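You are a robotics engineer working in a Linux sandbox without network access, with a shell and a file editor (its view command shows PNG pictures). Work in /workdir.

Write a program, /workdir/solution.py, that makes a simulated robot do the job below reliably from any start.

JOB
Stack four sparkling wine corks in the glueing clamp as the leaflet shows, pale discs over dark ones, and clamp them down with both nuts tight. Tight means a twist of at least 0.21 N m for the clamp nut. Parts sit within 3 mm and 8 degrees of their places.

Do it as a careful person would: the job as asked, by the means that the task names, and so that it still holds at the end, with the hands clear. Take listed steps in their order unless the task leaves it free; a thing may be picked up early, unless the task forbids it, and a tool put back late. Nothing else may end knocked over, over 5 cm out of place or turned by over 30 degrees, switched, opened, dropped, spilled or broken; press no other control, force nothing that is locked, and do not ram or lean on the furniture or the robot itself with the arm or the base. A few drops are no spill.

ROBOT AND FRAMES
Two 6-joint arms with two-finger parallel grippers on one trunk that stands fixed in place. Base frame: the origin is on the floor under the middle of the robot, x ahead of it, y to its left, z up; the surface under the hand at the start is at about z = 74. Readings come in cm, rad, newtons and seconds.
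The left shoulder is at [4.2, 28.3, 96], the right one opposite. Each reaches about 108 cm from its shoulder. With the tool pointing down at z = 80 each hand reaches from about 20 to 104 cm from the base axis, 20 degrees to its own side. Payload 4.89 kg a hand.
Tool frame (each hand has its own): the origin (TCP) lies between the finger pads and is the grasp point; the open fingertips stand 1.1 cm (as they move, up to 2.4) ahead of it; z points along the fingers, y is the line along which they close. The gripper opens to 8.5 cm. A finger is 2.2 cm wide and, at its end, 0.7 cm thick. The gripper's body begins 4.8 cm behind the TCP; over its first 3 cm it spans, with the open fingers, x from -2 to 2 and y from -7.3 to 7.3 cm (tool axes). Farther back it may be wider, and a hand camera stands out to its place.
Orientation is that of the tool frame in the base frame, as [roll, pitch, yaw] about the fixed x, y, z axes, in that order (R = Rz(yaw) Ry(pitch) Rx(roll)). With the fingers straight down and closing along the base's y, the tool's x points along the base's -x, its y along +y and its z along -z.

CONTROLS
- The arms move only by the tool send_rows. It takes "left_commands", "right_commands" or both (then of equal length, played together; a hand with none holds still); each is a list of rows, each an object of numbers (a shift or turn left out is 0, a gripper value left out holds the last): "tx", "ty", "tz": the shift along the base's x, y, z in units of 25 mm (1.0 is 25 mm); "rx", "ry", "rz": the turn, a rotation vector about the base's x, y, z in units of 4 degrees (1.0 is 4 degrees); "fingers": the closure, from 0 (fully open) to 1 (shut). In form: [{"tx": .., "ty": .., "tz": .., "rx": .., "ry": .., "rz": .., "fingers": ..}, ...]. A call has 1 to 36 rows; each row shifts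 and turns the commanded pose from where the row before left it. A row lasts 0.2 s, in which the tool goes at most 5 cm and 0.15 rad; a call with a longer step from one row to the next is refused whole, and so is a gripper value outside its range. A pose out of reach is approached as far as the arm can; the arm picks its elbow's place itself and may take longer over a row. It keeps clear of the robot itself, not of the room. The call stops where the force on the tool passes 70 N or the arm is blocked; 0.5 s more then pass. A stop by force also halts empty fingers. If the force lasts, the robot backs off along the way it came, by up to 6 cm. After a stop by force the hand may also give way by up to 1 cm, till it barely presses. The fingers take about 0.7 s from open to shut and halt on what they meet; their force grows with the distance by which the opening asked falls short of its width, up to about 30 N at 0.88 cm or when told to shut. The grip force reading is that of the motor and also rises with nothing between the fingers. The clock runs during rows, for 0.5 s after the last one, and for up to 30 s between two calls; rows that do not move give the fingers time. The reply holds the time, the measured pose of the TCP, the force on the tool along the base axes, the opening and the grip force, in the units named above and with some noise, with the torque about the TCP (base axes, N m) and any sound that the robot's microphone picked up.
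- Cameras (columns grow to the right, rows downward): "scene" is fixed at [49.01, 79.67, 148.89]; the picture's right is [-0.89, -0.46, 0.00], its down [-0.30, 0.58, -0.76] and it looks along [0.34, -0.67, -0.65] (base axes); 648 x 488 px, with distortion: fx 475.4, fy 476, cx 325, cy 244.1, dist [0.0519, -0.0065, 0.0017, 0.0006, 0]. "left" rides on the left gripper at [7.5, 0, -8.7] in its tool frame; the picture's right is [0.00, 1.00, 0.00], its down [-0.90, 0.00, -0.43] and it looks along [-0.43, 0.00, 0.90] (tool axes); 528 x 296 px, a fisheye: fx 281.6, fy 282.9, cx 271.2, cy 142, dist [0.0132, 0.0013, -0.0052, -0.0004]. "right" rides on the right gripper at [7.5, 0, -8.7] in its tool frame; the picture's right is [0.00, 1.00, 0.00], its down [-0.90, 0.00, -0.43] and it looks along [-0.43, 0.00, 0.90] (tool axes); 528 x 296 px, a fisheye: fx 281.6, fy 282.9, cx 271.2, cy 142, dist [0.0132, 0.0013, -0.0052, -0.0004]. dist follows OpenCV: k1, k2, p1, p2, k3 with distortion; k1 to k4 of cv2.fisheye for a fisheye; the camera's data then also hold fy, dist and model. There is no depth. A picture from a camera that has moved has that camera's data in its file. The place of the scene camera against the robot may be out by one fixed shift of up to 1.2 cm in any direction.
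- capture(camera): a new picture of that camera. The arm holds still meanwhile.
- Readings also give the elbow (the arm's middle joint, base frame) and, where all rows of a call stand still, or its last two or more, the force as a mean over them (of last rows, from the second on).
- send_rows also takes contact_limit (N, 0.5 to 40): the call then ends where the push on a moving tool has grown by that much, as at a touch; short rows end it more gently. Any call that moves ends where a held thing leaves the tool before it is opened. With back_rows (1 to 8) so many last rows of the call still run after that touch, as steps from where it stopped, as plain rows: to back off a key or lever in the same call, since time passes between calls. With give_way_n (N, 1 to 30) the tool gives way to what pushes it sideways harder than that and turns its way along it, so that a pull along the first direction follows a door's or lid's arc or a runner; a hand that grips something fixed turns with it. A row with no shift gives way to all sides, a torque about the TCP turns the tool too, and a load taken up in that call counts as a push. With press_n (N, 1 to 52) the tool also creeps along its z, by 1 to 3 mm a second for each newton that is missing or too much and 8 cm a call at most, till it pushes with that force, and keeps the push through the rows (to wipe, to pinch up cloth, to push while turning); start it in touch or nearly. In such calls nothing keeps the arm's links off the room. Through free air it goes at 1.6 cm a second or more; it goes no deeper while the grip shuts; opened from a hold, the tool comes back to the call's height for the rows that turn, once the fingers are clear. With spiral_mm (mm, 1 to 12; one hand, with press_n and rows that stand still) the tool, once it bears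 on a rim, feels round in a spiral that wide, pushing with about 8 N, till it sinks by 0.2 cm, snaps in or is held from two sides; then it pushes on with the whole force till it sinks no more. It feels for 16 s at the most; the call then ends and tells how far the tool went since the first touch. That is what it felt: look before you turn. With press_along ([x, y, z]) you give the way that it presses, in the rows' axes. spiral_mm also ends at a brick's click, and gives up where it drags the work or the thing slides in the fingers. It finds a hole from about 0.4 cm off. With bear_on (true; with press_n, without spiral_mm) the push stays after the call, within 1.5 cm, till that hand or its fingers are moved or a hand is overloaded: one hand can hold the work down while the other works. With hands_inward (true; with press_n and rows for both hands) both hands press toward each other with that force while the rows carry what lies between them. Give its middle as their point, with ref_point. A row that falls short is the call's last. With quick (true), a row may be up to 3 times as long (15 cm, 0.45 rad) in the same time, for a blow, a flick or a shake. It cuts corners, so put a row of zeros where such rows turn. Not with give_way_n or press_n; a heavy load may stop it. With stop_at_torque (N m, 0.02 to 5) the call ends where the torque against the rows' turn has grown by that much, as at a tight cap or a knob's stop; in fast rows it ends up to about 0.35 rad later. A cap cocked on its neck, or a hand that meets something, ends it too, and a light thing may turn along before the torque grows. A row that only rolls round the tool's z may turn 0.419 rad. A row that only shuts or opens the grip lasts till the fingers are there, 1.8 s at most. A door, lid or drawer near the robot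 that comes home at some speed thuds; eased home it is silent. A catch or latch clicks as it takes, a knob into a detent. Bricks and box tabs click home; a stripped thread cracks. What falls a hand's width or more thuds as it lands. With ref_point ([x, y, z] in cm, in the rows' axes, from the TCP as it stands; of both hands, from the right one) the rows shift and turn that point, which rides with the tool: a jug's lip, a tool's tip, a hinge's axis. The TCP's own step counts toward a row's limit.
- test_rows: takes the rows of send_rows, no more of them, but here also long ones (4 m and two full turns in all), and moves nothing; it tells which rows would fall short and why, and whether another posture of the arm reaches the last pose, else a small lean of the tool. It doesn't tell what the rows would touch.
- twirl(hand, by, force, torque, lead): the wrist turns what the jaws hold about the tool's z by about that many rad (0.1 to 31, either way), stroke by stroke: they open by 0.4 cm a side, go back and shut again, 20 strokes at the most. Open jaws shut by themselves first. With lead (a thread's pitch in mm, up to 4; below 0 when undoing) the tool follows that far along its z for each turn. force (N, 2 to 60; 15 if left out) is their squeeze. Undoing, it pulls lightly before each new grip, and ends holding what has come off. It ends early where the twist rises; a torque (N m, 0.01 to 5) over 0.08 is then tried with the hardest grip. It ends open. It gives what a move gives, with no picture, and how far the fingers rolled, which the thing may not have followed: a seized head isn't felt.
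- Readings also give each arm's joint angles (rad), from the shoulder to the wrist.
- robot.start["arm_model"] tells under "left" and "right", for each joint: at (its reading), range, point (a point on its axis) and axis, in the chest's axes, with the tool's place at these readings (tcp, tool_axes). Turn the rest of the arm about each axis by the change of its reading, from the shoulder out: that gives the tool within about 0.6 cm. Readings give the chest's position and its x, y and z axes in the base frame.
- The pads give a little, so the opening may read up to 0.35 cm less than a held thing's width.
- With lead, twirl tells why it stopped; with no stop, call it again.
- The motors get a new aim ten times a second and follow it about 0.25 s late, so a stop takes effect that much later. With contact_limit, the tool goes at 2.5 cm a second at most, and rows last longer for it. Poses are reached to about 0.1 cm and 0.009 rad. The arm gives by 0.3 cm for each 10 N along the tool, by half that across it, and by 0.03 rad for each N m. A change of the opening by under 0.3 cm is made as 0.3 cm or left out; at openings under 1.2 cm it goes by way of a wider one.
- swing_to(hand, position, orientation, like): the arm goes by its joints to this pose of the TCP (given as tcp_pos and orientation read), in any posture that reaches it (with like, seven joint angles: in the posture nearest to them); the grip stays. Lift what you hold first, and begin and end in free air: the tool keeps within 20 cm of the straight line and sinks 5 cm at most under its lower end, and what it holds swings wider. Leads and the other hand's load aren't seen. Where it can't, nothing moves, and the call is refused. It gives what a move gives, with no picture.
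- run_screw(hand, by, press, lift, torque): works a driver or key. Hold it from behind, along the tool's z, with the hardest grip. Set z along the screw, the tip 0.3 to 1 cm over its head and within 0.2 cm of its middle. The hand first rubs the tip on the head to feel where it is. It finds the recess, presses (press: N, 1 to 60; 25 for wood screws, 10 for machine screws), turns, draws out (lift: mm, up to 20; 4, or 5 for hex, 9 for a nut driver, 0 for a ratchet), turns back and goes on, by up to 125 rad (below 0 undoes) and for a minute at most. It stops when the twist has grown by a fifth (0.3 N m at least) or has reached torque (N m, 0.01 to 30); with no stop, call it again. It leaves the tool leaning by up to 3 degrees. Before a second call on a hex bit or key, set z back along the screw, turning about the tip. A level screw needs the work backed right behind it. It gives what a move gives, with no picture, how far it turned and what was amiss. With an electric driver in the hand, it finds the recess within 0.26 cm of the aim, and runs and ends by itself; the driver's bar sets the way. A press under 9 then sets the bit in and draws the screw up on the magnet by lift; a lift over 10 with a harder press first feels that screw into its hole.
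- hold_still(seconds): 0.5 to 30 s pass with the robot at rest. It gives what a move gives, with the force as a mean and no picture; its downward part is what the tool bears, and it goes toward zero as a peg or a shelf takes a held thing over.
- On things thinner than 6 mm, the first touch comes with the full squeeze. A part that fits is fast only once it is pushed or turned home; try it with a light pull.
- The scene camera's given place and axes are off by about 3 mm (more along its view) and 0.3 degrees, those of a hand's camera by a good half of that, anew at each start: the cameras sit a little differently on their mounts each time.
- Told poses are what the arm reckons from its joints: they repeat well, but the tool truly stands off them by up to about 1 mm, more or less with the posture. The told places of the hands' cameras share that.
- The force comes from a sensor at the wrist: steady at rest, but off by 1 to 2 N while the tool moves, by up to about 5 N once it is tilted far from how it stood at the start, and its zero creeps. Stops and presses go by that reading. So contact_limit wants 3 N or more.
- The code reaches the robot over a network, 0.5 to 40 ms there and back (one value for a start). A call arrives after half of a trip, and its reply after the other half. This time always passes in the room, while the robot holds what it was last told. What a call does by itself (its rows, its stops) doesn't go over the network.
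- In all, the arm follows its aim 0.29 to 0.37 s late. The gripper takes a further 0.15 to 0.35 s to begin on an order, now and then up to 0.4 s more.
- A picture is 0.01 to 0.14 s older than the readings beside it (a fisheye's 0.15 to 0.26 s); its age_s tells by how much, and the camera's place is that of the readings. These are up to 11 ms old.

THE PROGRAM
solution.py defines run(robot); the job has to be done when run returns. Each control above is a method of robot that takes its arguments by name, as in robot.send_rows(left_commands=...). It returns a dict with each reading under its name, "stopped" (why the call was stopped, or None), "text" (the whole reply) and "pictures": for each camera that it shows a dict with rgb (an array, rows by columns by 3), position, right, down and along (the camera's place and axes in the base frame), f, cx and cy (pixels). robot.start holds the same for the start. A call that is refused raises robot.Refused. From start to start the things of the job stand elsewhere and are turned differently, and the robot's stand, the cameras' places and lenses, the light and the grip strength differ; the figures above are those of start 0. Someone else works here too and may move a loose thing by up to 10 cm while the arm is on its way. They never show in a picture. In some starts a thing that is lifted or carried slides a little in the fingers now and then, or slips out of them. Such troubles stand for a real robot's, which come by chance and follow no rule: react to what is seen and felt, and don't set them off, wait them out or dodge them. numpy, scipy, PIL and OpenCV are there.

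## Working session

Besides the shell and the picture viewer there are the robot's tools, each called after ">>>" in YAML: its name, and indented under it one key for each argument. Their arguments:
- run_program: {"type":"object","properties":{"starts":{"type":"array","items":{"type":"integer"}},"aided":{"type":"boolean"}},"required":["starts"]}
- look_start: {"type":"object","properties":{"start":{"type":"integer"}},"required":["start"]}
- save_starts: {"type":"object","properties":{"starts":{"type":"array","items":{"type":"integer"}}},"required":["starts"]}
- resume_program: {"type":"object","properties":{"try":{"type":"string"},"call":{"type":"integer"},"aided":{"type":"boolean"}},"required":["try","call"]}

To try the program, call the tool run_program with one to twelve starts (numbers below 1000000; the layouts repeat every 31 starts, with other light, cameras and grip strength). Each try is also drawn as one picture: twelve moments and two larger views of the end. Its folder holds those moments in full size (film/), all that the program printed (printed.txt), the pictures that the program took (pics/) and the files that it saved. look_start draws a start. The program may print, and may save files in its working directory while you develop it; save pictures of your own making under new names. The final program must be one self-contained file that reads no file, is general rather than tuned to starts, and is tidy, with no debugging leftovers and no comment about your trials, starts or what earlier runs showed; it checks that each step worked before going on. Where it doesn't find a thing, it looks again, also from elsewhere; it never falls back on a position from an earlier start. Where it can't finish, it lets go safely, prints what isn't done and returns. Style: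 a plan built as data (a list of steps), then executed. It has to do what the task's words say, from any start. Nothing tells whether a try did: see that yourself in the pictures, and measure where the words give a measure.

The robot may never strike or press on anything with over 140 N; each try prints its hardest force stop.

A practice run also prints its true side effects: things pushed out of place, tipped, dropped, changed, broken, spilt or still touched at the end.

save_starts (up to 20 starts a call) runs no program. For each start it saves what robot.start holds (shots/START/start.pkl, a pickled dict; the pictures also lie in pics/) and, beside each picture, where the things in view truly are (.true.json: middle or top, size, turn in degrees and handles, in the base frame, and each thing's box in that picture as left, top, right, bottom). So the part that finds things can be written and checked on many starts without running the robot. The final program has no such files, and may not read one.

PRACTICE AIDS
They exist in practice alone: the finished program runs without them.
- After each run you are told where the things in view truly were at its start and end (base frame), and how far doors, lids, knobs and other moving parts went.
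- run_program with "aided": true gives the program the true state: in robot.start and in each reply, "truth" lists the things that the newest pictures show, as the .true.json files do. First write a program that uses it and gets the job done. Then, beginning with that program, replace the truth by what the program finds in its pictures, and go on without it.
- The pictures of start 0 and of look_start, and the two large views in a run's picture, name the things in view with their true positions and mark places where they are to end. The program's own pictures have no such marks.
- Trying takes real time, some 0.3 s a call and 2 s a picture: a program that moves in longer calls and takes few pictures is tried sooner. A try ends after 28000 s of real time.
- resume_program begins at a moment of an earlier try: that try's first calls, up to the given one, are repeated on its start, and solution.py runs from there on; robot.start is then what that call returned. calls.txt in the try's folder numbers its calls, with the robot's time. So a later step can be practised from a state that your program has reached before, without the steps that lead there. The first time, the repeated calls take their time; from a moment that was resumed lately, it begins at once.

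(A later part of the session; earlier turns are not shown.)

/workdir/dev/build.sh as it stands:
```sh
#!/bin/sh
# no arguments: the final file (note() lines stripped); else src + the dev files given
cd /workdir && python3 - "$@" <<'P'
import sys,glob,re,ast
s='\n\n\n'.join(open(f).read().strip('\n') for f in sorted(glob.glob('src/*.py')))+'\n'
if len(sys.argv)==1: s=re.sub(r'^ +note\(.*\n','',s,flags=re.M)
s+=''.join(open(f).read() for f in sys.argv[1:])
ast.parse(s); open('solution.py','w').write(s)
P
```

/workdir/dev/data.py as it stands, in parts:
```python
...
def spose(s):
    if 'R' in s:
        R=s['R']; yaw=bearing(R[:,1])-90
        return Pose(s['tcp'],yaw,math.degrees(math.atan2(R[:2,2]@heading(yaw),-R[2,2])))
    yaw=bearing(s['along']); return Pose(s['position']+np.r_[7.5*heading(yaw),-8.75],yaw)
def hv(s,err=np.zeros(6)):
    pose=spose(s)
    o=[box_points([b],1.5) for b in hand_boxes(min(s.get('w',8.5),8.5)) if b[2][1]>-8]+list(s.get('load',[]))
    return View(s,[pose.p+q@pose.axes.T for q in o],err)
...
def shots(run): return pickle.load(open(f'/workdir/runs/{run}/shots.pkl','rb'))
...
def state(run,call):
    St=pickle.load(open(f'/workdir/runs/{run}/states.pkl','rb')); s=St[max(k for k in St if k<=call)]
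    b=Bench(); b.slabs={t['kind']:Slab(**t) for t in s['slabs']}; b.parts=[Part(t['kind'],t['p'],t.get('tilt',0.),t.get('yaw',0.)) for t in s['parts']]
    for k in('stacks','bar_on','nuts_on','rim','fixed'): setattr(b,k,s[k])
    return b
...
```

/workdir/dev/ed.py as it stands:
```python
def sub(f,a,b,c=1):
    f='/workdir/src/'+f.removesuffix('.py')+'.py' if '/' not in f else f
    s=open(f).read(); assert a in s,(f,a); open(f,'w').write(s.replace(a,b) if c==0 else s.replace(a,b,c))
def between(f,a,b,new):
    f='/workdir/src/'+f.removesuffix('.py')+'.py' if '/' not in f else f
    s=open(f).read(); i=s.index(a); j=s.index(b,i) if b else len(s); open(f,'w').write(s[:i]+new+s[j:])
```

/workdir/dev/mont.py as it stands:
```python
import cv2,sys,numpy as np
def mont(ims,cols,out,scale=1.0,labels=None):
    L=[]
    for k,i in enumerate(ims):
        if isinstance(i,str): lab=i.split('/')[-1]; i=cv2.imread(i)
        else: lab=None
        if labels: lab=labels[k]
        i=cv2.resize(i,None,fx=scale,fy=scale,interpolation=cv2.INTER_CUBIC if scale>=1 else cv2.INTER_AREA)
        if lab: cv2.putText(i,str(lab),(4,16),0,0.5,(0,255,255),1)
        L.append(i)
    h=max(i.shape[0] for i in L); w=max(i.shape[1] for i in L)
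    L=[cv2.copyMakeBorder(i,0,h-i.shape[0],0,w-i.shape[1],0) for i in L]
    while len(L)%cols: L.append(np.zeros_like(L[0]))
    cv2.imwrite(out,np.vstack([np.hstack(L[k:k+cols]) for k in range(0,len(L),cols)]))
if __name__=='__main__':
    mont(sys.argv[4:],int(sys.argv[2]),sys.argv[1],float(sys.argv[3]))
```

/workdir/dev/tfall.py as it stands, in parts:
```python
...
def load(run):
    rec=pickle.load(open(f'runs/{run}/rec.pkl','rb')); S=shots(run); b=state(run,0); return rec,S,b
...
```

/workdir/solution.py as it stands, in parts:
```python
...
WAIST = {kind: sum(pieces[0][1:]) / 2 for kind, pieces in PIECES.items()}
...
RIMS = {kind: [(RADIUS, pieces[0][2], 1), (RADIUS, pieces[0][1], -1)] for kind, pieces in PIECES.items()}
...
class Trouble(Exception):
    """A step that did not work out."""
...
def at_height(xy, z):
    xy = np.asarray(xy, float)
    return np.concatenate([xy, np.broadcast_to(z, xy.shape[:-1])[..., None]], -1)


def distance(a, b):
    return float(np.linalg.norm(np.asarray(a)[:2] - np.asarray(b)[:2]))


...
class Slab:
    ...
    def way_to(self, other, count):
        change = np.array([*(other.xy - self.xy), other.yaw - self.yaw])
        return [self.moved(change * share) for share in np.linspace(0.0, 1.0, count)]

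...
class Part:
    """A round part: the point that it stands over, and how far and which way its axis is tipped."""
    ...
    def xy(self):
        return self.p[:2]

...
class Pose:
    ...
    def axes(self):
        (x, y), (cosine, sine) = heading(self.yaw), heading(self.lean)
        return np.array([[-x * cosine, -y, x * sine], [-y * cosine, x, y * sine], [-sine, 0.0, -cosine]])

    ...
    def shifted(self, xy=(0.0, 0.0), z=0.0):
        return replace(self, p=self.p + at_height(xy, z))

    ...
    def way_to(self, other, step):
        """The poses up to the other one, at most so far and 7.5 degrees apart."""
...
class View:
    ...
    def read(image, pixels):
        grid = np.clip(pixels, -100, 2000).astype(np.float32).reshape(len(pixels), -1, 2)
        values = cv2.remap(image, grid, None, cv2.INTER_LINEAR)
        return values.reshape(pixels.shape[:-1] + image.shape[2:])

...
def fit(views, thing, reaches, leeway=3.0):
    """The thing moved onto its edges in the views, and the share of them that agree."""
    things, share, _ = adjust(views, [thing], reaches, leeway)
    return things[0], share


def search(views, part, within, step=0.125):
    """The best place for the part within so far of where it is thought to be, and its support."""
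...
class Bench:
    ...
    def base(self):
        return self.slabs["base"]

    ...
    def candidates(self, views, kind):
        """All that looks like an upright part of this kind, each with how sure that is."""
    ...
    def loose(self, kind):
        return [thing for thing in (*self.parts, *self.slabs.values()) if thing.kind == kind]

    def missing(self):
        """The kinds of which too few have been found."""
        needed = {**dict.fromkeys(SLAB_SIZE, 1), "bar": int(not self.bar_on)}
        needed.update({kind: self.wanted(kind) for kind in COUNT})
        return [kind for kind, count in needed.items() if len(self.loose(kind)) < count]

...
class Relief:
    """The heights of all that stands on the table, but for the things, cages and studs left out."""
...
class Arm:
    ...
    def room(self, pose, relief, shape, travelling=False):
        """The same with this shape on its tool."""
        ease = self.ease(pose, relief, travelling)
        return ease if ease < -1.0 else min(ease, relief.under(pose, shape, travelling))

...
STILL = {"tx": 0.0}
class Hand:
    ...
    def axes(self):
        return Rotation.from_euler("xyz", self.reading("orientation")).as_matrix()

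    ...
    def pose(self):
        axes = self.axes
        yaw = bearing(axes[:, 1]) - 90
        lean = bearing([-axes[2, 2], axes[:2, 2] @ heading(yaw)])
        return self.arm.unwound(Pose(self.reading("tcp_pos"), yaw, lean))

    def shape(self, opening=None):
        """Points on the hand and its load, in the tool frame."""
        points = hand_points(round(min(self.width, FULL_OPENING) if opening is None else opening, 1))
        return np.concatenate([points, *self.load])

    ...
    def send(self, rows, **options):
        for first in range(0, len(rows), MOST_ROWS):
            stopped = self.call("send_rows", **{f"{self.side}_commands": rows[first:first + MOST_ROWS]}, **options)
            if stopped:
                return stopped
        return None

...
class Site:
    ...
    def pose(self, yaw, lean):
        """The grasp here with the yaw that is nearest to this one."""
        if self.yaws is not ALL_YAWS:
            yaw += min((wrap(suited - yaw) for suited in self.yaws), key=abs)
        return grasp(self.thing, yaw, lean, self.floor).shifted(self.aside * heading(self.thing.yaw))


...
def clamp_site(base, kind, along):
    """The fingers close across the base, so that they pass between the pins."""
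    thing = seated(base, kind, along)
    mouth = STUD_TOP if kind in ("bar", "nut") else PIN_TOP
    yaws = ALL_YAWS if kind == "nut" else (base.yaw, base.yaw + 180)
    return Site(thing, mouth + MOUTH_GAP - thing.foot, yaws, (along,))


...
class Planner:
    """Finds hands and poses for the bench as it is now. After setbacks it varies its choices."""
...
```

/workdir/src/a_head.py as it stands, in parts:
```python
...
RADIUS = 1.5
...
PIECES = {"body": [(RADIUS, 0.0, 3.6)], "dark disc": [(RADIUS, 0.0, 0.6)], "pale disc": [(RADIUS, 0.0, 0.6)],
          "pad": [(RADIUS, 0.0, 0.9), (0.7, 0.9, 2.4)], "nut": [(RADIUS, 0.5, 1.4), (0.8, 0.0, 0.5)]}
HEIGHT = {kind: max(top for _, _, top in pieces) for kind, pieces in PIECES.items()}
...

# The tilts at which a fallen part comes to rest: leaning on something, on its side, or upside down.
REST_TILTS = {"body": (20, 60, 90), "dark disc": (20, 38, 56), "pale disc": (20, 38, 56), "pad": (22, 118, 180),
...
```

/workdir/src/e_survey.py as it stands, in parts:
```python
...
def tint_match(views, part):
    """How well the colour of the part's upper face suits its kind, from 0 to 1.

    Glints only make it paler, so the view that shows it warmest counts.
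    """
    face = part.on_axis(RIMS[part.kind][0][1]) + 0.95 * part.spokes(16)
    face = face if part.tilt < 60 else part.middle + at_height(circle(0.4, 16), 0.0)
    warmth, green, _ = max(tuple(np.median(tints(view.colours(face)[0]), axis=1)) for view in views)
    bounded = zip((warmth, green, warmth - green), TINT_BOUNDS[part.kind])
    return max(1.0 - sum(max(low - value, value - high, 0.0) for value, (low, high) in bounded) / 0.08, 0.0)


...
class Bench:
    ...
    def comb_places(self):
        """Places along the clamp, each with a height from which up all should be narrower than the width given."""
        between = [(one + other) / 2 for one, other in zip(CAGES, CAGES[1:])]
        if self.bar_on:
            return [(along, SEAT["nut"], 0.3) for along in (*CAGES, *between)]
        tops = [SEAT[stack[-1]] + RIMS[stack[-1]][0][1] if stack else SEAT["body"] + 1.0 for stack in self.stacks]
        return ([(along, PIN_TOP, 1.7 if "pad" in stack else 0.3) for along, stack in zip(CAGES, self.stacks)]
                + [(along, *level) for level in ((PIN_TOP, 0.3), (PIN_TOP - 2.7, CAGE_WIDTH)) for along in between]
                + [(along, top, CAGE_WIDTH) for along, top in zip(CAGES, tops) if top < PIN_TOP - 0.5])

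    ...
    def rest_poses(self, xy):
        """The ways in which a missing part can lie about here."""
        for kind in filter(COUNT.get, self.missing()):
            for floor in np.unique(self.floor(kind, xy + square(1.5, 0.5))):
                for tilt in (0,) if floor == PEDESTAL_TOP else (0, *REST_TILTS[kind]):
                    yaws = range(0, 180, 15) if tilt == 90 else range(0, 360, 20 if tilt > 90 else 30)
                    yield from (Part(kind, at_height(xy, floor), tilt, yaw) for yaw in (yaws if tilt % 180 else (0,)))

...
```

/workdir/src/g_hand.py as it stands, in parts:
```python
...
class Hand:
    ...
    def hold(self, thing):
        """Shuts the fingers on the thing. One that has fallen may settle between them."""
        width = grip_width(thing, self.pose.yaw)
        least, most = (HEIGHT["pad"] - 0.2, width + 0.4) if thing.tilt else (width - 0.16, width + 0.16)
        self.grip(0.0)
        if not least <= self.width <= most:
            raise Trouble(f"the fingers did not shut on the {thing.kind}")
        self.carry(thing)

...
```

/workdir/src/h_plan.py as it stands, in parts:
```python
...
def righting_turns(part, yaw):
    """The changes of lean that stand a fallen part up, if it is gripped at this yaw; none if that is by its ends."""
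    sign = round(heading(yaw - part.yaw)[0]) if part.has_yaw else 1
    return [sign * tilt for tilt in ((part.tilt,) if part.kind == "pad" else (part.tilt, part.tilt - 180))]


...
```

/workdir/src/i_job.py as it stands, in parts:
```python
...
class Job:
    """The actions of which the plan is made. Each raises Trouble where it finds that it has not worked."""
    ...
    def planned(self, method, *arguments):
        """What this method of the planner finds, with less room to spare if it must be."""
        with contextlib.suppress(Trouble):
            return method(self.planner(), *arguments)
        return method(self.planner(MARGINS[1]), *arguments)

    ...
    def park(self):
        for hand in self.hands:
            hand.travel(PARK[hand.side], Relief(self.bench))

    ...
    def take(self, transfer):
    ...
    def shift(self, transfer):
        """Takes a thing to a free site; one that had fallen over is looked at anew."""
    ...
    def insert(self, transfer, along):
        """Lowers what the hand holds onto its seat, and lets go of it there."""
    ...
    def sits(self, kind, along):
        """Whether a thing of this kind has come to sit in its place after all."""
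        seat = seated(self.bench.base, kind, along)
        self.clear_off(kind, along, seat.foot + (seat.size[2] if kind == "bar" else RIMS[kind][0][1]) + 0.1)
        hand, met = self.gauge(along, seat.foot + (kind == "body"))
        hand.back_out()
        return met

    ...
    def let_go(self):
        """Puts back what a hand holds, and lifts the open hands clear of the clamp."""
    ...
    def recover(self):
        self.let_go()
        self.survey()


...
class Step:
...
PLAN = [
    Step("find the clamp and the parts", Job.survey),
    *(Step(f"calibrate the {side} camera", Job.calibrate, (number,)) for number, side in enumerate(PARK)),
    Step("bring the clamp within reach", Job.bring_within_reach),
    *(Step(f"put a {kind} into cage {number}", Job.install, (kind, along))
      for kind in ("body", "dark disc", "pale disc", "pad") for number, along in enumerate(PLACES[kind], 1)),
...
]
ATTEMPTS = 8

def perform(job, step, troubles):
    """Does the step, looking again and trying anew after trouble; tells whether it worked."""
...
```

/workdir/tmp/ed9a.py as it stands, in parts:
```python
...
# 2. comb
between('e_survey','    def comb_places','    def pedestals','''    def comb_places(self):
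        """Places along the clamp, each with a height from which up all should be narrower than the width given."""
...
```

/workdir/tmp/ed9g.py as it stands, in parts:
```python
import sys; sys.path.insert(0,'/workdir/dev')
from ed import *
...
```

View /workdir/tmp/a.png

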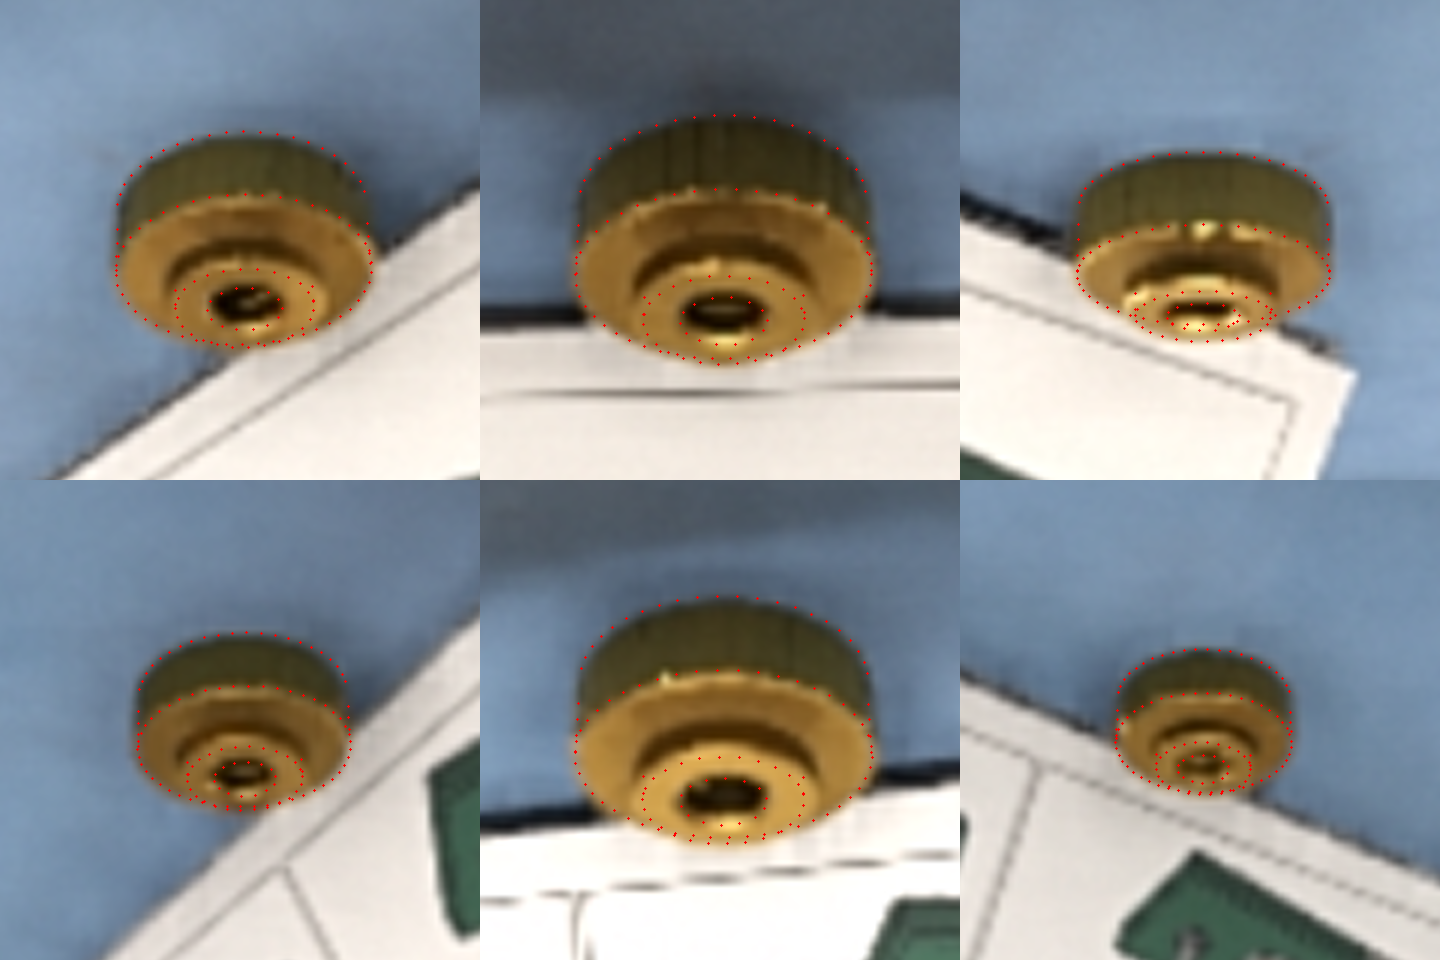

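```bash
cd /workdir && cat > tmp/ed9h.py <<'E'
import sys; sys.path.insert(0,'/workdir/dev')
from ed import *
sub('a_head','[(RADIUS, 0.5, 1.4), (0.8, 0.0, 0.5)]','[(RADIUS, 0.45, 1.4), (0.9, 0.0, 0.45)]')
sub('e_survey','RIMS[part.kind][0][1]','FACE[part.kind]')
sub('e_survey','RIMS[stack[-1]][0][1]','FACE[stack[-1]]')
sub('e_survey','RIMS[kind][0][1]','FACE[kind]')
sub('i_job','RIMS[kind][0][1]','FACE[kind]')
sub('e_survey','face if part.tilt < 60 else','face if part.tilt % 180 < 60 else')
sub('a_head','''# The tilts at which''','''# After a turn of so much, end over end, a part is as it was.
PERIOD = {kind: 180 * len(pieces) for kind, pieces in PIECES.items()}

# The tilts at which''')
sub('e_survey','''                    yaws = range(0, 180, 15) if tilt == 90 else range(0, 360, 20 if tilt > 90 else 30)
''','''                    yaws = range(0, PERIOD[kind], 15) if tilt == 90 else range(0, 360, 20 if tilt > 90 else 30)
''')
sub('h_plan','''    return [sign * tilt for tilt in ((part.tilt,) if part.kind == "pad" else (part.tilt, part.tilt - 180))]
''','''    return sign * part.tilt, sign * (part.tilt - PERIOD[part.kind])
''')
sub('g_hand','''        least, most = (HEIGHT["pad"] - 0.2, width + 0.4) if thing.tilt else (width - 0.16, width + 0.16)
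''','''        least, most = (min(HEIGHT[thing.kind], 2.4) - 0.2, width + 0.4) if thing.tilt else (width - 0.16, width + 0.16)
''')
E
python3 tmp/ed9h.py; sh dev/build.sh /dev/null; sed -n '/TROUBLE DROP pad/,$p' runs/032_start62/log.txt | grep "NOTE inspect\|TROUBLE\|STEP\|NOTE DROP" | head -24 | cut -c1-150; sed -n '/no clear way/,$p' runs/032_start62/log.txt | grep -m12 " r .*take" | cut -c1-170
```

```text
TROUBLE DROP pad
NOTE inspect pad [89.76  5.83] -> pad [89.8   5.99 74.  ] 118 32.62 0.61
STEP put a pad into cage 2 call 230
NOTE DROP pad way 9 16 [ 93.72 -15.83  83.62] [77.89 17.42 86.26]
TROUBLE DROP pad
NOTE inspect pad [87.29  6.88] -> pad [87.11  6.85 74.  ] 0 0.0 0.78
NOTE inspect pad [90.61  9.63] -> pad [90.81 10.27 74.  ] 118 298.39 0.56
STEP put a pad into cage 3 call 304
NOTE DROP pad lift 2 7 [ 78.2  -42.83  83.55] [ 77.96 -43.83  83.92]
TROUBLE DROP pad
NOTE inspect pad [ 78.79 -45.49] -> pad [ 78.9 -46.3  74. ] 118 128.11 0.56
NOTE inspect pad [90.74  9.73] -> pad [90.8  10.27 74.  ] 118 298.4 0.56
TROUBLE there is no clear way for the hand
NOTE inspect pad [ 78.81 -45.74] -> pad [ 78.89 -46.27  74.  ] 118 129.89 0.59
NOTE inspect pad [90.6   9.76] -> pad [90.79 10.27 74.  ] 118 298.22 0.56
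TROUBLE there is no clear way for the hand
NOTE inspect pad [ 78.8  -45.56] -> pad [ 79.   -46.25  74.  ] 118 125.91 0.53
NOTE inspect pad [90.82  9.67] -> pad [90.79 10.26 74.  ] 118 298.28 0.59
NOTE inspect pad [ 87.  -14.5] -> pad [ 86.36 -14.74  74.  ] 0 0.0 0.78
NOTE inspect pad [89.5 15.5] -> pad [90.41 16.93 74.  ] 22 89.49 0.46
NOTE inspect pad [89.5 18. ] -> pad [89.37 18.44 74.  ] 0 0.0 0.81
STEP put a pad into cage 4 call 508
STEP keep the clamp within reach call 529
STEP lay the bar on the pads call 529
  #404 t865.7 r grip<travel<go<take 1r  [38.08, -26.99, 101.99] y-0.2 l-0.1 F[0.7, -0.7, -0.8] g0.0 w4.12
  #448 t966.8 r move<travel<go<take 21r  [78.24, -45.27, 82.48] y126.0 l-55.9 F[0.0, -1.9, 0.0] g0.0 w4.17
  #449 t970.7 r feel<take<take_<shift 16r contact_limit=6.0 [78.31, -45.25, 76.39] y126.0 l-56.0 F[0.7, -2.2, 0.8] g0.1 w4.17
  #450 t971.9 r grip<hold<take<take_ 1r  [78.3, -45.26, 76.39] y126.1 l-56.0 F[0.2, -2.4, 0.9] g24.8 w3.05
  #451 t973.4 r move<take<take_<shift 4r  [78.31, -45.26, 82.32] y125.6 l-56.1 F[0.6, -2.0, 0.0] g24.2 w3.05
  #462 t1002.1 r move<travel<go<take 17r  [37.94, -27.02, 101.89] y0.2 l0.1 F[0.8, -0.3, -1.2] g0.1 w8.51
  #512 t1115.2 r move<travel<go<take 18r  [86.33, -14.73, 83.39] y90.1 l-0.1 F[0.6, -1.0, 0.4] g0.0 w2.55
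  #514 t1119.0 r feel<take<take_<fetch 15r contact_limit=6.0 [86.32, -14.64, 77.37] y90.1 l-0.1 F[0.8, -0.7, 0.5] g0.0 w2.55
  #515 t1120.2 r grip<hold<take<take_ 1r  [86.3, -14.64, 77.46] y90.1 l-0.1 F[1.0, -0.8, 1.7] g25.0 w1.51
  #516 t1121.7 r move<take<take_<fetch 4r  [86.43, -14.67, 83.37] y90.1 l-0.1 F[0.5, -1.2, -1.0] g24.1 w1.51
```

```bash
cd /workdir && cat dev/tsurvey.py | head -40; cat dev/tw.py | head -30; cat tmp/e13.py | head -50
```

```text
import sys; sys.path.insert(0,'dev')
from data import *
from multiprocessing import Pool
import os
def truths(run,S):
    T=[]; n=int(run.split('start')[1])%31
    L=[t for s in S[:7] for t in s.get('truth') or []]
    for f in glob.glob(f'shots/{n}/pics/*.true.json') if int(run.split('start')[1])<31 else []:
        j=json.load(open(f)); L+=j if isinstance(j,list) else j.get('things',[])
    for t in L:
        if t['name'] in KIND and 'centre' in t and all(distance(t['centre'],q.xy)>1 for q in T): T+=tparts([t])
    return T
def one(run):
    S=shots(run)[:7]
    if len(S)<7 or any('survey' not in s['name'] for s in S): return None
    V=[hv(s) for s in S]; b=Bench(); t0=time.time(); b.survey(V); dt=time.time()-t0; T=truths(run,S); got=b.parts
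    out=f'{run:12} {dt:.0f}s '; stats={}
    for kind in COUNT:
        C=[(m,p) for m,p in b.likely if p.kind==kind]; mine=[t for t in T if t.kind==kind]
        best=[max([m for m,p in C if distance(p.xy,t.xy)<.8],default=0) for t in mine]
        known=T+(got if len(mine)<COUNT[kind] else [])
        false=[m for m,p in C if at_home(p) and all(distance(p.xy,t.xy)>2.5 for t in T+got)]
        g=sorted(max([m for m,p in C if distance(p.xy,t.xy)<.3],default=0) for t in got if t.kind==kind)
        out+=f"{kind[:4]} {len(mine)} {min(best+g,default=0):.2f}/{max(false,default=0):.2f}({len(false)}) "
    miss=[(t.kind,t.xy) for t in T if not any(p.kind==t.kind and distance(p.xy,t.xy)<.8 for p in got)]
    b.parts=got
    return out+(f'MISS {miss}' if miss else '')+(f'LACK {b.missing()}' if b.missing() else '')
if __name__=='__main__':
    runs=sys.argv[1:] or sorted(r[5:] for r in glob.glob('runs/0[2-9]*') if os.path.exists(r+'/shots.pkl'))
    with Pool(2) as P:
        for r in P.imap(one,runs):
            if r: print(r,flush=True)
import sys,re
for r in sys.argv[1:]:
    out=''; on=False
    for l in open(f'/workdir/runs/{r}/log.txt'):
        if l.startswith('STEP tighten'): on=True
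        if on and 'rolled' in l:
            m=re.search(r'(\w) \S+ 0r .*torque=([\d.]+) .* w([\d.]+)(.*) rolled ([-\d.]+)',l); out+=f"{m[1]}{m[2][1:]}:{'TQ' if 'twist' in m[4] else 'S' if m[4] else '-'}{float(m[5]):.1f} "
        if on and l.startswith('TROUBLE'): out+='** '
    print(r[4:],out)

def _run(robot):
    """dev: lets parts fall from the hand in mid-air and photographs them."""
    job=Job(robot); job.survey(); job.calibrate(0); job.calibrate(1)
    rng=np.random.default_rng(int(job.bench.base.xy[0]*1000)); rec={}
    import pickle
    for kind in ('pad','pad','nut','dark disc','pale disc','body','body'):
        try:
            t=job.planner().next_transfer(job.bench.loose(kind),[clamp_site(job.bench.base,kind,a) for a in PLACES[kind]])
            job.take(t); h=t.hand; p=h.pose
            rel=Relief(job.bench); sh=np.concatenate([h.shape(),h.shape(8.5)])
            for k in range(200):
                d=unit(job.bench.base.xy-p.p[:2])*rng.uniform(0,14)+rng.normal(0,3,2)
                g=replace(p.shifted(d,rng.uniform(0,2)),lean=float(np.clip(p.lean+rng.choice([-1,1])*rng.uniform(0 if 'disc' in kind or k>100 else 40,70),-56,45)))
                if 64<g.p[0] and (k>100 or 'disc' in kind or abs(g.lean-p.lean)>38) and all(h.arm.room(q,rel,sh)>.5 for q in p.way_to(g,2.0)): break
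            rows=h.rows(p.way_to(g,2.0))+[dict(STILL) for _ in range(4)]; rows[max(0,len(rows)-5)]['fingers']=0.0
            h.held,h.load=None,[]; h.send(rows); h.lift(STUD_TOP+2)
        except Trouble as e: print(kind,e); job.hands[0].held=job.hands[1].held=None; job.let_go()
    robot.log('STEP dropped call',robot.n); rec['first']=len(robot.shots)
    truth=[]
    for stations in SURVEYS:
        for hand in job.hands:
            for x,y,yaw,lean in stations[hand.side]:
                try: job.go(hand,Pose(np.array([x,y,SURVEY_HEIGHT]),yaw,lean),FULL_OPENING)
                except Trouble as e: print('station',x,y,e); continue
                hand.look()
                truth+=[t for t in robot.truth if all(t['name']!=u['name'] or np.linalg.norm(np.subtract(t['centre'],u['centre']))>.5 for u in truth)]
    rec['truth']=truth; rec['close']=[]; rec['last']=len(robot.shots)
    odd=[t for t in truth if t['name'] in('cork body','dark cork disc','pale cork disc','press pad','clamp nut') and (t['tilt']>3 or all(distance(t['centre'],p.xy)>.9 for p in job.bench.parts))]
    for t in odd:
        print(t['name'],t['centre'],t['tilt'],t['foot_top_z'])
        c=np.array(t['centre']); first=len(robot.shots)
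        hand=min(job.hands,key=lambda h:distance(c,h.arm.shoulder)); pl=job.planner()
        for roll in(-100,0,100):
            for gap,lean,turn in sorted(itertools.product((16,19,23),(0,15,30,42),(0,25,-25,50,-50)),key=lambda o:3*o[0]+o[1]/2+abs(o[2])/2):
                pose=aimed(c,gap,hand.arm.facing(c)+roll+turn,lean)
                if hand.arm.room(pose,pl.relief(),hand.shape(8.5),True)>=.8 and pose.p[2]>t['foot_top_z'][1]+3:
                    try: job.go(hand,pose,8.5); hand.look()
                    except Trouble as e: print(e)
                    break
        rec['close'].append((t,first,len(robot.shots)))
    pickle.dump(rec,open('rec.pkl','wb'))
    b=job.bench; thing=lambda t:dict(vars(t))
    STATES[0]=dict(step='x',slabs=[thing(t) for t in b.slabs.values()],parts=[thing(t) for t in b.parts],stacks=b.stacks,bar_on=False,nuts_on=[],rim=b.rim,fixed=b.fixed)
```

```bash
cd /workdir && cat > tmp/t9.py <<'E'
import sys; sys.path.insert(0,'/workdir/dev')
from data import *
import solution as so, re, os
from multiprocessing import Pool
NEW=(list(so.PIECES['nut']),so.WAIST['nut'],list(so.RIMS['nut'])); OLD=([(1.5,0.,1.4)],.7,[(1.5,1.4,1),(1.5,0.,-1),(.43,1.4,1)])
def use(m): so.PIECES['nut'][:],so.WAIST['nut'],so.RIMS['nut'][:]=m
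def one(run):
    S=shots(run); St=pickle.load(open(f'runs/{run}/states.pkl','rb')); b=state(run,sorted(St)[1]); V=[hv(s) for s in S[:7]]; out=run+' '
    L=open(f'runs/{run}/log.txt').read().split('\n'); below=[int(re.search(r'shot (\d+)',L[i-1]).group(1)) for i,l in enumerate(L) if l.startswith('NOTE part nut')][:2]
    for m in(OLD,NEW):
        use(m); C=list(b.candidates(V,'nut'))
        out+=' | '+' '.join('%.2f'%max([s for s,p in C if distance(p.xy,t.xy)<1],default=0) for t in b.loose('nut'))+' f%.2f'%max([s for s,p in C if all(distance(p.xy,t.xy)>2.5 for t in b.loose('nut'))],default=0)
        for i in below:
            v=[hv(S[i],S[i]['err'])]; pose=spose(S[i]); xy=pose.p[:2]+1.3*pose.axes[:2,2]
            p,s=search(v,Part('nut',at_height(xy,74.)),1.75); p,sh=fit(v,p,(3,2)); out+=' b%.2f/%.2f(%.2f %.2f)'%(s,sh,*(p.xy-xy))
    return out
if __name__=='__main__':
    with Pool(2) as P:
        for r in P.imap(one,sorted(r[5:] for r in glob.glob('runs/02[57]*')+glob.glob('runs/03[02]*') if os.path.exists(r+'/shots.pkl'))): print(r,flush=True)
E
python3 tmp/t9.py
```

```text
025_start0  | 0.79 0.85 f0.48 b0.81/0.79(0.04 -0.06) b0.80/0.78(-0.09 -0.10) | 0.82 0.86 f0.50 b0.84/0.82(0.04 -0.06) b0.85/0.94(-0.10 -0.10)
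025_start1  | 0.82 0.79 f0.52 b0.86/0.80(-0.27 -0.29) b0.83/0.79(-0.14 -0.36) | 0.83 0.83 f0.55 b0.88/0.89(-0.28 -0.29) b0.81/0.91(-0.14 -0.36)
025_start10  | 0.84 0.83 f0.58 b0.87/0.79(0.18 -0.08) b0.83/0.78(0.15 -0.14) | 0.85 0.84 f0.65 b0.88/0.90(0.16 -0.08) b0.88/0.94(0.14 -0.14)
025_start11  | 0.86 0.82 f0.53 b0.82/0.78(-0.13 0.13) b0.82/0.77(-0.04 -0.04) | 0.88 0.84 f0.54 b0.86/0.95(-0.14 0.11) b0.87/0.96(-0.05 -0.03)
025_start12  | 0.87 0.84 f0.55 b0.84/0.80(0.14 0.00) b0.88/0.80(0.20 0.07) | 0.86 0.85 f0.58 b0.86/0.87(0.13 -0.00) b0.89/0.88(0.18 0.08)
025_start2  | 0.88 0.79 f0.57 b0.87/0.78(0.02 -0.15) b0.85/0.79(-0.09 0.13) | 0.89 0.77 f0.58 b0.90/0.90(0.01 -0.15) b0.87/0.88(-0.10 0.13)
025_start3  | 0.86 0.86 f0.55 b0.88/0.80(-0.02 -0.14) b0.87/0.78(0.10 -0.05) | 0.86 0.87 f0.59 b0.88/0.89(-0.04 -0.14) b0.88/0.89(0.09 -0.05)
025_start4  | 0.87 0.86 f0.44 b0.87/0.77(-0.33 0.13) b0.87/0.78(-0.24 0.02) | 0.88 0.87 f0.47 b0.89/0.89(-0.34 0.13) b0.90/0.96(-0.25 0.02)
025_start5  | 0.83 0.76 f0.56 b0.83/0.77(-0.11 0.18) b0.82/0.77(0.23 0.14) | 0.85 0.76 f0.59 b0.86/0.89(-0.12 0.18) b0.83/0.93(0.23 0.14)
025_start6  | 0.84 0.84 f0.47 b0.88/0.80(-0.06 0.35) b0.82/0.77(0.14 0.25) | 0.86 0.86 f0.51 b0.89/0.90(-0.08 0.35) b0.85/0.93(0.14 0.26)
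025_start7  | 0.88 0.85 f0.71 b0.82/0.73(0.07 -0.03) b0.79/0.80(-0.07 -0.04) | 0.88 0.85 f0.70 b0.84/0.89(0.07 -0.03) b0.82/0.84(-0.08 -0.04)
025_start9  | 0.88 0.88 f0.56 | 0.89 0.89 f0.60
027_start40  | 0.87 0.89 f0.58 b0.88/0.80(-0.12 -0.12) b0.86/0.81(0.02 0.03) | 0.89 0.89 f0.58 b0.91/0.92(-0.13 -0.12) b0.89/0.94(0.02 0.02)
027_start44  | 0.83 0.86 f0.60 b0.88/0.80(0.05 -0.06) b0.82/0.93(0.51 0.07) | 0.84 0.86 f0.61 b0.88/0.88(0.06 -0.05) b0.75/0.85(0.50 0.07)
027_start45  | 0.89 0.80 f0.52 b0.84/0.77(0.01 0.27) b0.87/0.79(0.12 0.23) | 0.88 0.83 f0.55 b0.89/0.95(0.00 0.27) b0.90/0.90(0.11 0.22)
027_start46  | 0.86 0.84 f0.56 b0.85/0.79(-0.08 0.08) b0.80/0.76(0.05 0.07) | 0.87 0.86 f0.56 b0.86/0.94(-0.09 0.08) b0.83/0.95(0.04 0.08)
027_start47  | 0.86 0.83 f0.52 b0.87/0.79(0.04 0.02) b0.78/0.77(0.09 -0.10) | 0.86 0.84 f0.55 b0.89/0.90(0.02 0.02) b0.80/0.91(0.09 -0.10)
027_start48  | 0.87 0.82 f0.50 b0.86/0.79(0.01 -0.05) b0.84/0.82(-0.09 -0.26) | 0.87 0.84 f0.54 b0.88/0.91(-0.00 -0.06) b0.82/0.90(-0.09 -0.25)
027_start50  | 0.81 0.79 f0.40 b0.85/0.79(0.04 -0.12) b0.81/0.85(0.73 -0.05) | 0.79 0.81 f0.40 b0.86/0.90(0.03 -0.13) b0.75/0.87(0.72 -0.06)
027_start52  | 0.89 0.80 f0.48 b0.85/0.77(0.12 0.07) b0.82/0.78(0.08 0.01) | 0.89 0.77 f0.56 b0.87/0.90(0.12 0.06) b0.85/0.85(0.07 0.01)
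027_start53  | 0.88 0.88 f0.50 b0.88/0.83(-0.01 -0.16) b0.89/0.78(0.05 -0.09) | 0.89 0.88 f0.53 b0.90/0.90(-0.02 -0.16) b0.90/0.91(0.04 -0.09)
027_start55  | 0.87 0.79 f0.60 b0.85/0.78(0.10 0.07) b0.80/0.78(0.24 0.16) | 0.86 0.81 f0.63 b0.87/0.88(0.10 0.07) b0.81/0.89(0.25 0.15)
027_start56  | 0.85 0.85 f0.62 b0.87/0.78(0.01 -0.00) b0.82/0.78(0.19 -0.16) | 0.86 0.86 f0.67 b0.90/0.90(-0.00 -0.00) b0.82/0.92(0.18 -0.15)
027_start57  | 0.77 0.76 f0.00 b0.78/0.76(0.20 0.11) b0.80/0.75(0.23 -0.01) | 0.78 0.78 f0.42 b0.79/0.92(0.20 0.11) b0.81/0.92(0.23 -0.01)
030_start63  | 0.83 0.72 f0.58 | 0.84 0.74 f0.60
030_start64  | 0.86 0.89 f0.53 b0.86/0.80(0.16 -0.11) b0.83/0.82(0.00 0.14) | 0.85 0.89 f0.55 b0.89/0.93(0.14 -0.11) b0.88/0.93(-0.01 0.13)
030_start66  | 0.83 0.85 f0.45 | 0.84 0.85 f0.48
030_start67  | 0.87 0.79 f0.64 b0.85/0.79(-0.08 0.09) b0.75/0.78(0.16 0.09) | 0.88 0.80 f0.63 b0.87/0.90(-0.08 0.08) b0.76/0.83(0.11 0.08)
030_start68  | 0.85 0.86 f0.49 b0.85/0.83(0.02 -0.11) b0.83/0.79(-0.07 0.02) | 0.86 0.86 f0.51 b0.89/0.91(0.01 -0.11) b0.87/0.91(-0.07 0.02)
030_start69  | 0.84 0.86 f0.56 b0.82/0.74(0.16 0.01) b0.81/0.83(0.23 -0.11) | 0.85 0.85 f0.55 b0.85/0.88(0.16 0.01) b0.77/0.87(0.23 -0.12)
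030_start72  | 0.84 0.84 f0.64 b0.83/0.80(0.01 0.03) b0.65/0.73(-0.23 0.05) | 0.85 0.85 f0.73 b0.87/0.93(0.01 0.02) b0.70/0.77(-0.20 0.05)
030_start88  | 0.72 0.82 f0.51 b0.82/0.71(0.09 0.11) b0.87/0.87(0.05 -0.01) | 0.78 0.83 f0.53 b0.83/0.88(0.09 0.12) b0.87/0.96(0.06 -0.01)
032_start62  | 0.80 0.83 f0.42 b0.82/0.78(-0.04 0.12) b0.85/0.82(-0.01 -0.03) | 0.84 0.86 f0.44 b0.87/0.87(-0.06 0.12) b0.88/0.85(-0.00 -0.02)
032_start65  | 0.87 0.87 f0.73 b0.87/0.77(0.15 0.05) b0.88/0.80(0.02 0.10) | 0.88 0.87 f0.74 b0.90/0.90(0.13 0.05) b0.91/0.91(0.01 0.10)
032_start66  | 0.85 0.86 f0.46 b0.87/0.80(-0.07 0.02) b0.85/0.78(0.03 -0.08) | 0.86 0.86 f0.49 b0.88/0.90(-0.08 0.02) b0.86/0.96(0.03 -0.08)
032_start70  | 0.89 0.80 f0.53 b0.81/0.73(0.15 0.14) b0.85/0.71(-0.14 0.08) | 0.89 0.82 f0.51 b0.84/0.92(0.15 0.14) b0.86/0.79(-0.15 0.10)
032_start75  | 0.84 0.83 f0.47 b0.88/0.82(0.08 -0.02) b0.81/0.85(0.52 -0.05) | 0.85 0.85 f0.48 b0.89/0.91(0.06 -0.03) b0.76/0.82(0.52 -0.05)
032_start88  | 0.78 0.82 f0.52 b0.81/0.72(0.12 -0.04) b0.87/0.87(-0.02 -0.21) | 0.81 0.84 f0.54 b0.82/0.90(0.12 -0.04) b0.87/0.97(-0.02 -0.21)
```

```bash
cd /workdir && cat > tmp/e15.py <<'E'

def _run(robot):
    job=Job(robot); b=job.bench; troubles=(Trouble,robot.Refused)
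    for step in PLAN[:3]: perform(job,step,troubles)
    rng=np.random.default_rng(int(b.base.xy[0]*1000)); job.setbacks=0
    inspect=Job.inspect
    def inspect_(s,p):
        f=inspect(s,p); T=[(t['centre'],t['tilt']) for t in SPY.truth if 'nut' in t['name'] and distance(t['centre'],p.xy)<4]
        if T or f[1]>.35: print('  inspect',f[0].kind,f[0].xy.round(1),f[0].tilt,round(f[1],2),'true',T)
        return f
    Job.inspect=inspect_
    def right(job):
        if not job.setbacks: job.recover()
        for _ in range(6):
            if b.missing(): raise Trouble('missing')
            fallen=[p for p in b.parts if p.tilt]
            if not fallen: return
            job.shift(job.planned(Planner.righting,fallen[0]))
        raise Trouble('still fallen')
    for n in range(3):
        job.setbacks=0; nut=sorted(b.loose('nut'),key=lambda p:p.xy[0])[n%2 if n<2 else 0]
        t=job.planned(Planner.next_transfer,[nut],[clamp_site(b.base,'nut',12.8)]); job.take(t); h=t.hand; p=h.pose
        rel=Relief(b); sh=np.concatenate([h.shape(),h.shape(6.0)])
        for k in range(400):
            g=replace(p.shifted(rng.normal(0,1.2,2)+[-3,0],rng.uniform(0,1)),lean=float(np.clip(p.lean+rng.choice([-1,1])*rng.uniform(0 if k>300 else 40,70),-56,45)))
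            if all(h.arm.room(q,rel,sh)>.3 for q in p.way_to(g,2.0)): break
        rows=h.rows(p.way_to(g,2.0))+[dict(STILL) for _ in range(8)]; rows[-5]['fingers']=.4; h.held,h.load=None,[]; h.send(rows); print('drop',n,g.p.round(),round(g.lean-p.lean))
        if not perform(job,Step('right',right),troubles): break
        print('  upright')
    job.let_go(); job.park()
E
sed -i 's/^ATTEMPTS = 8/ATTEMPTS = 8/' src/i_job.py; sh dev/build.sh dev/spy.py dev/wrap.py tmp/e15.py; echo "ATTEMPTS=4" >> solution.py
```

```text
(no output)
```

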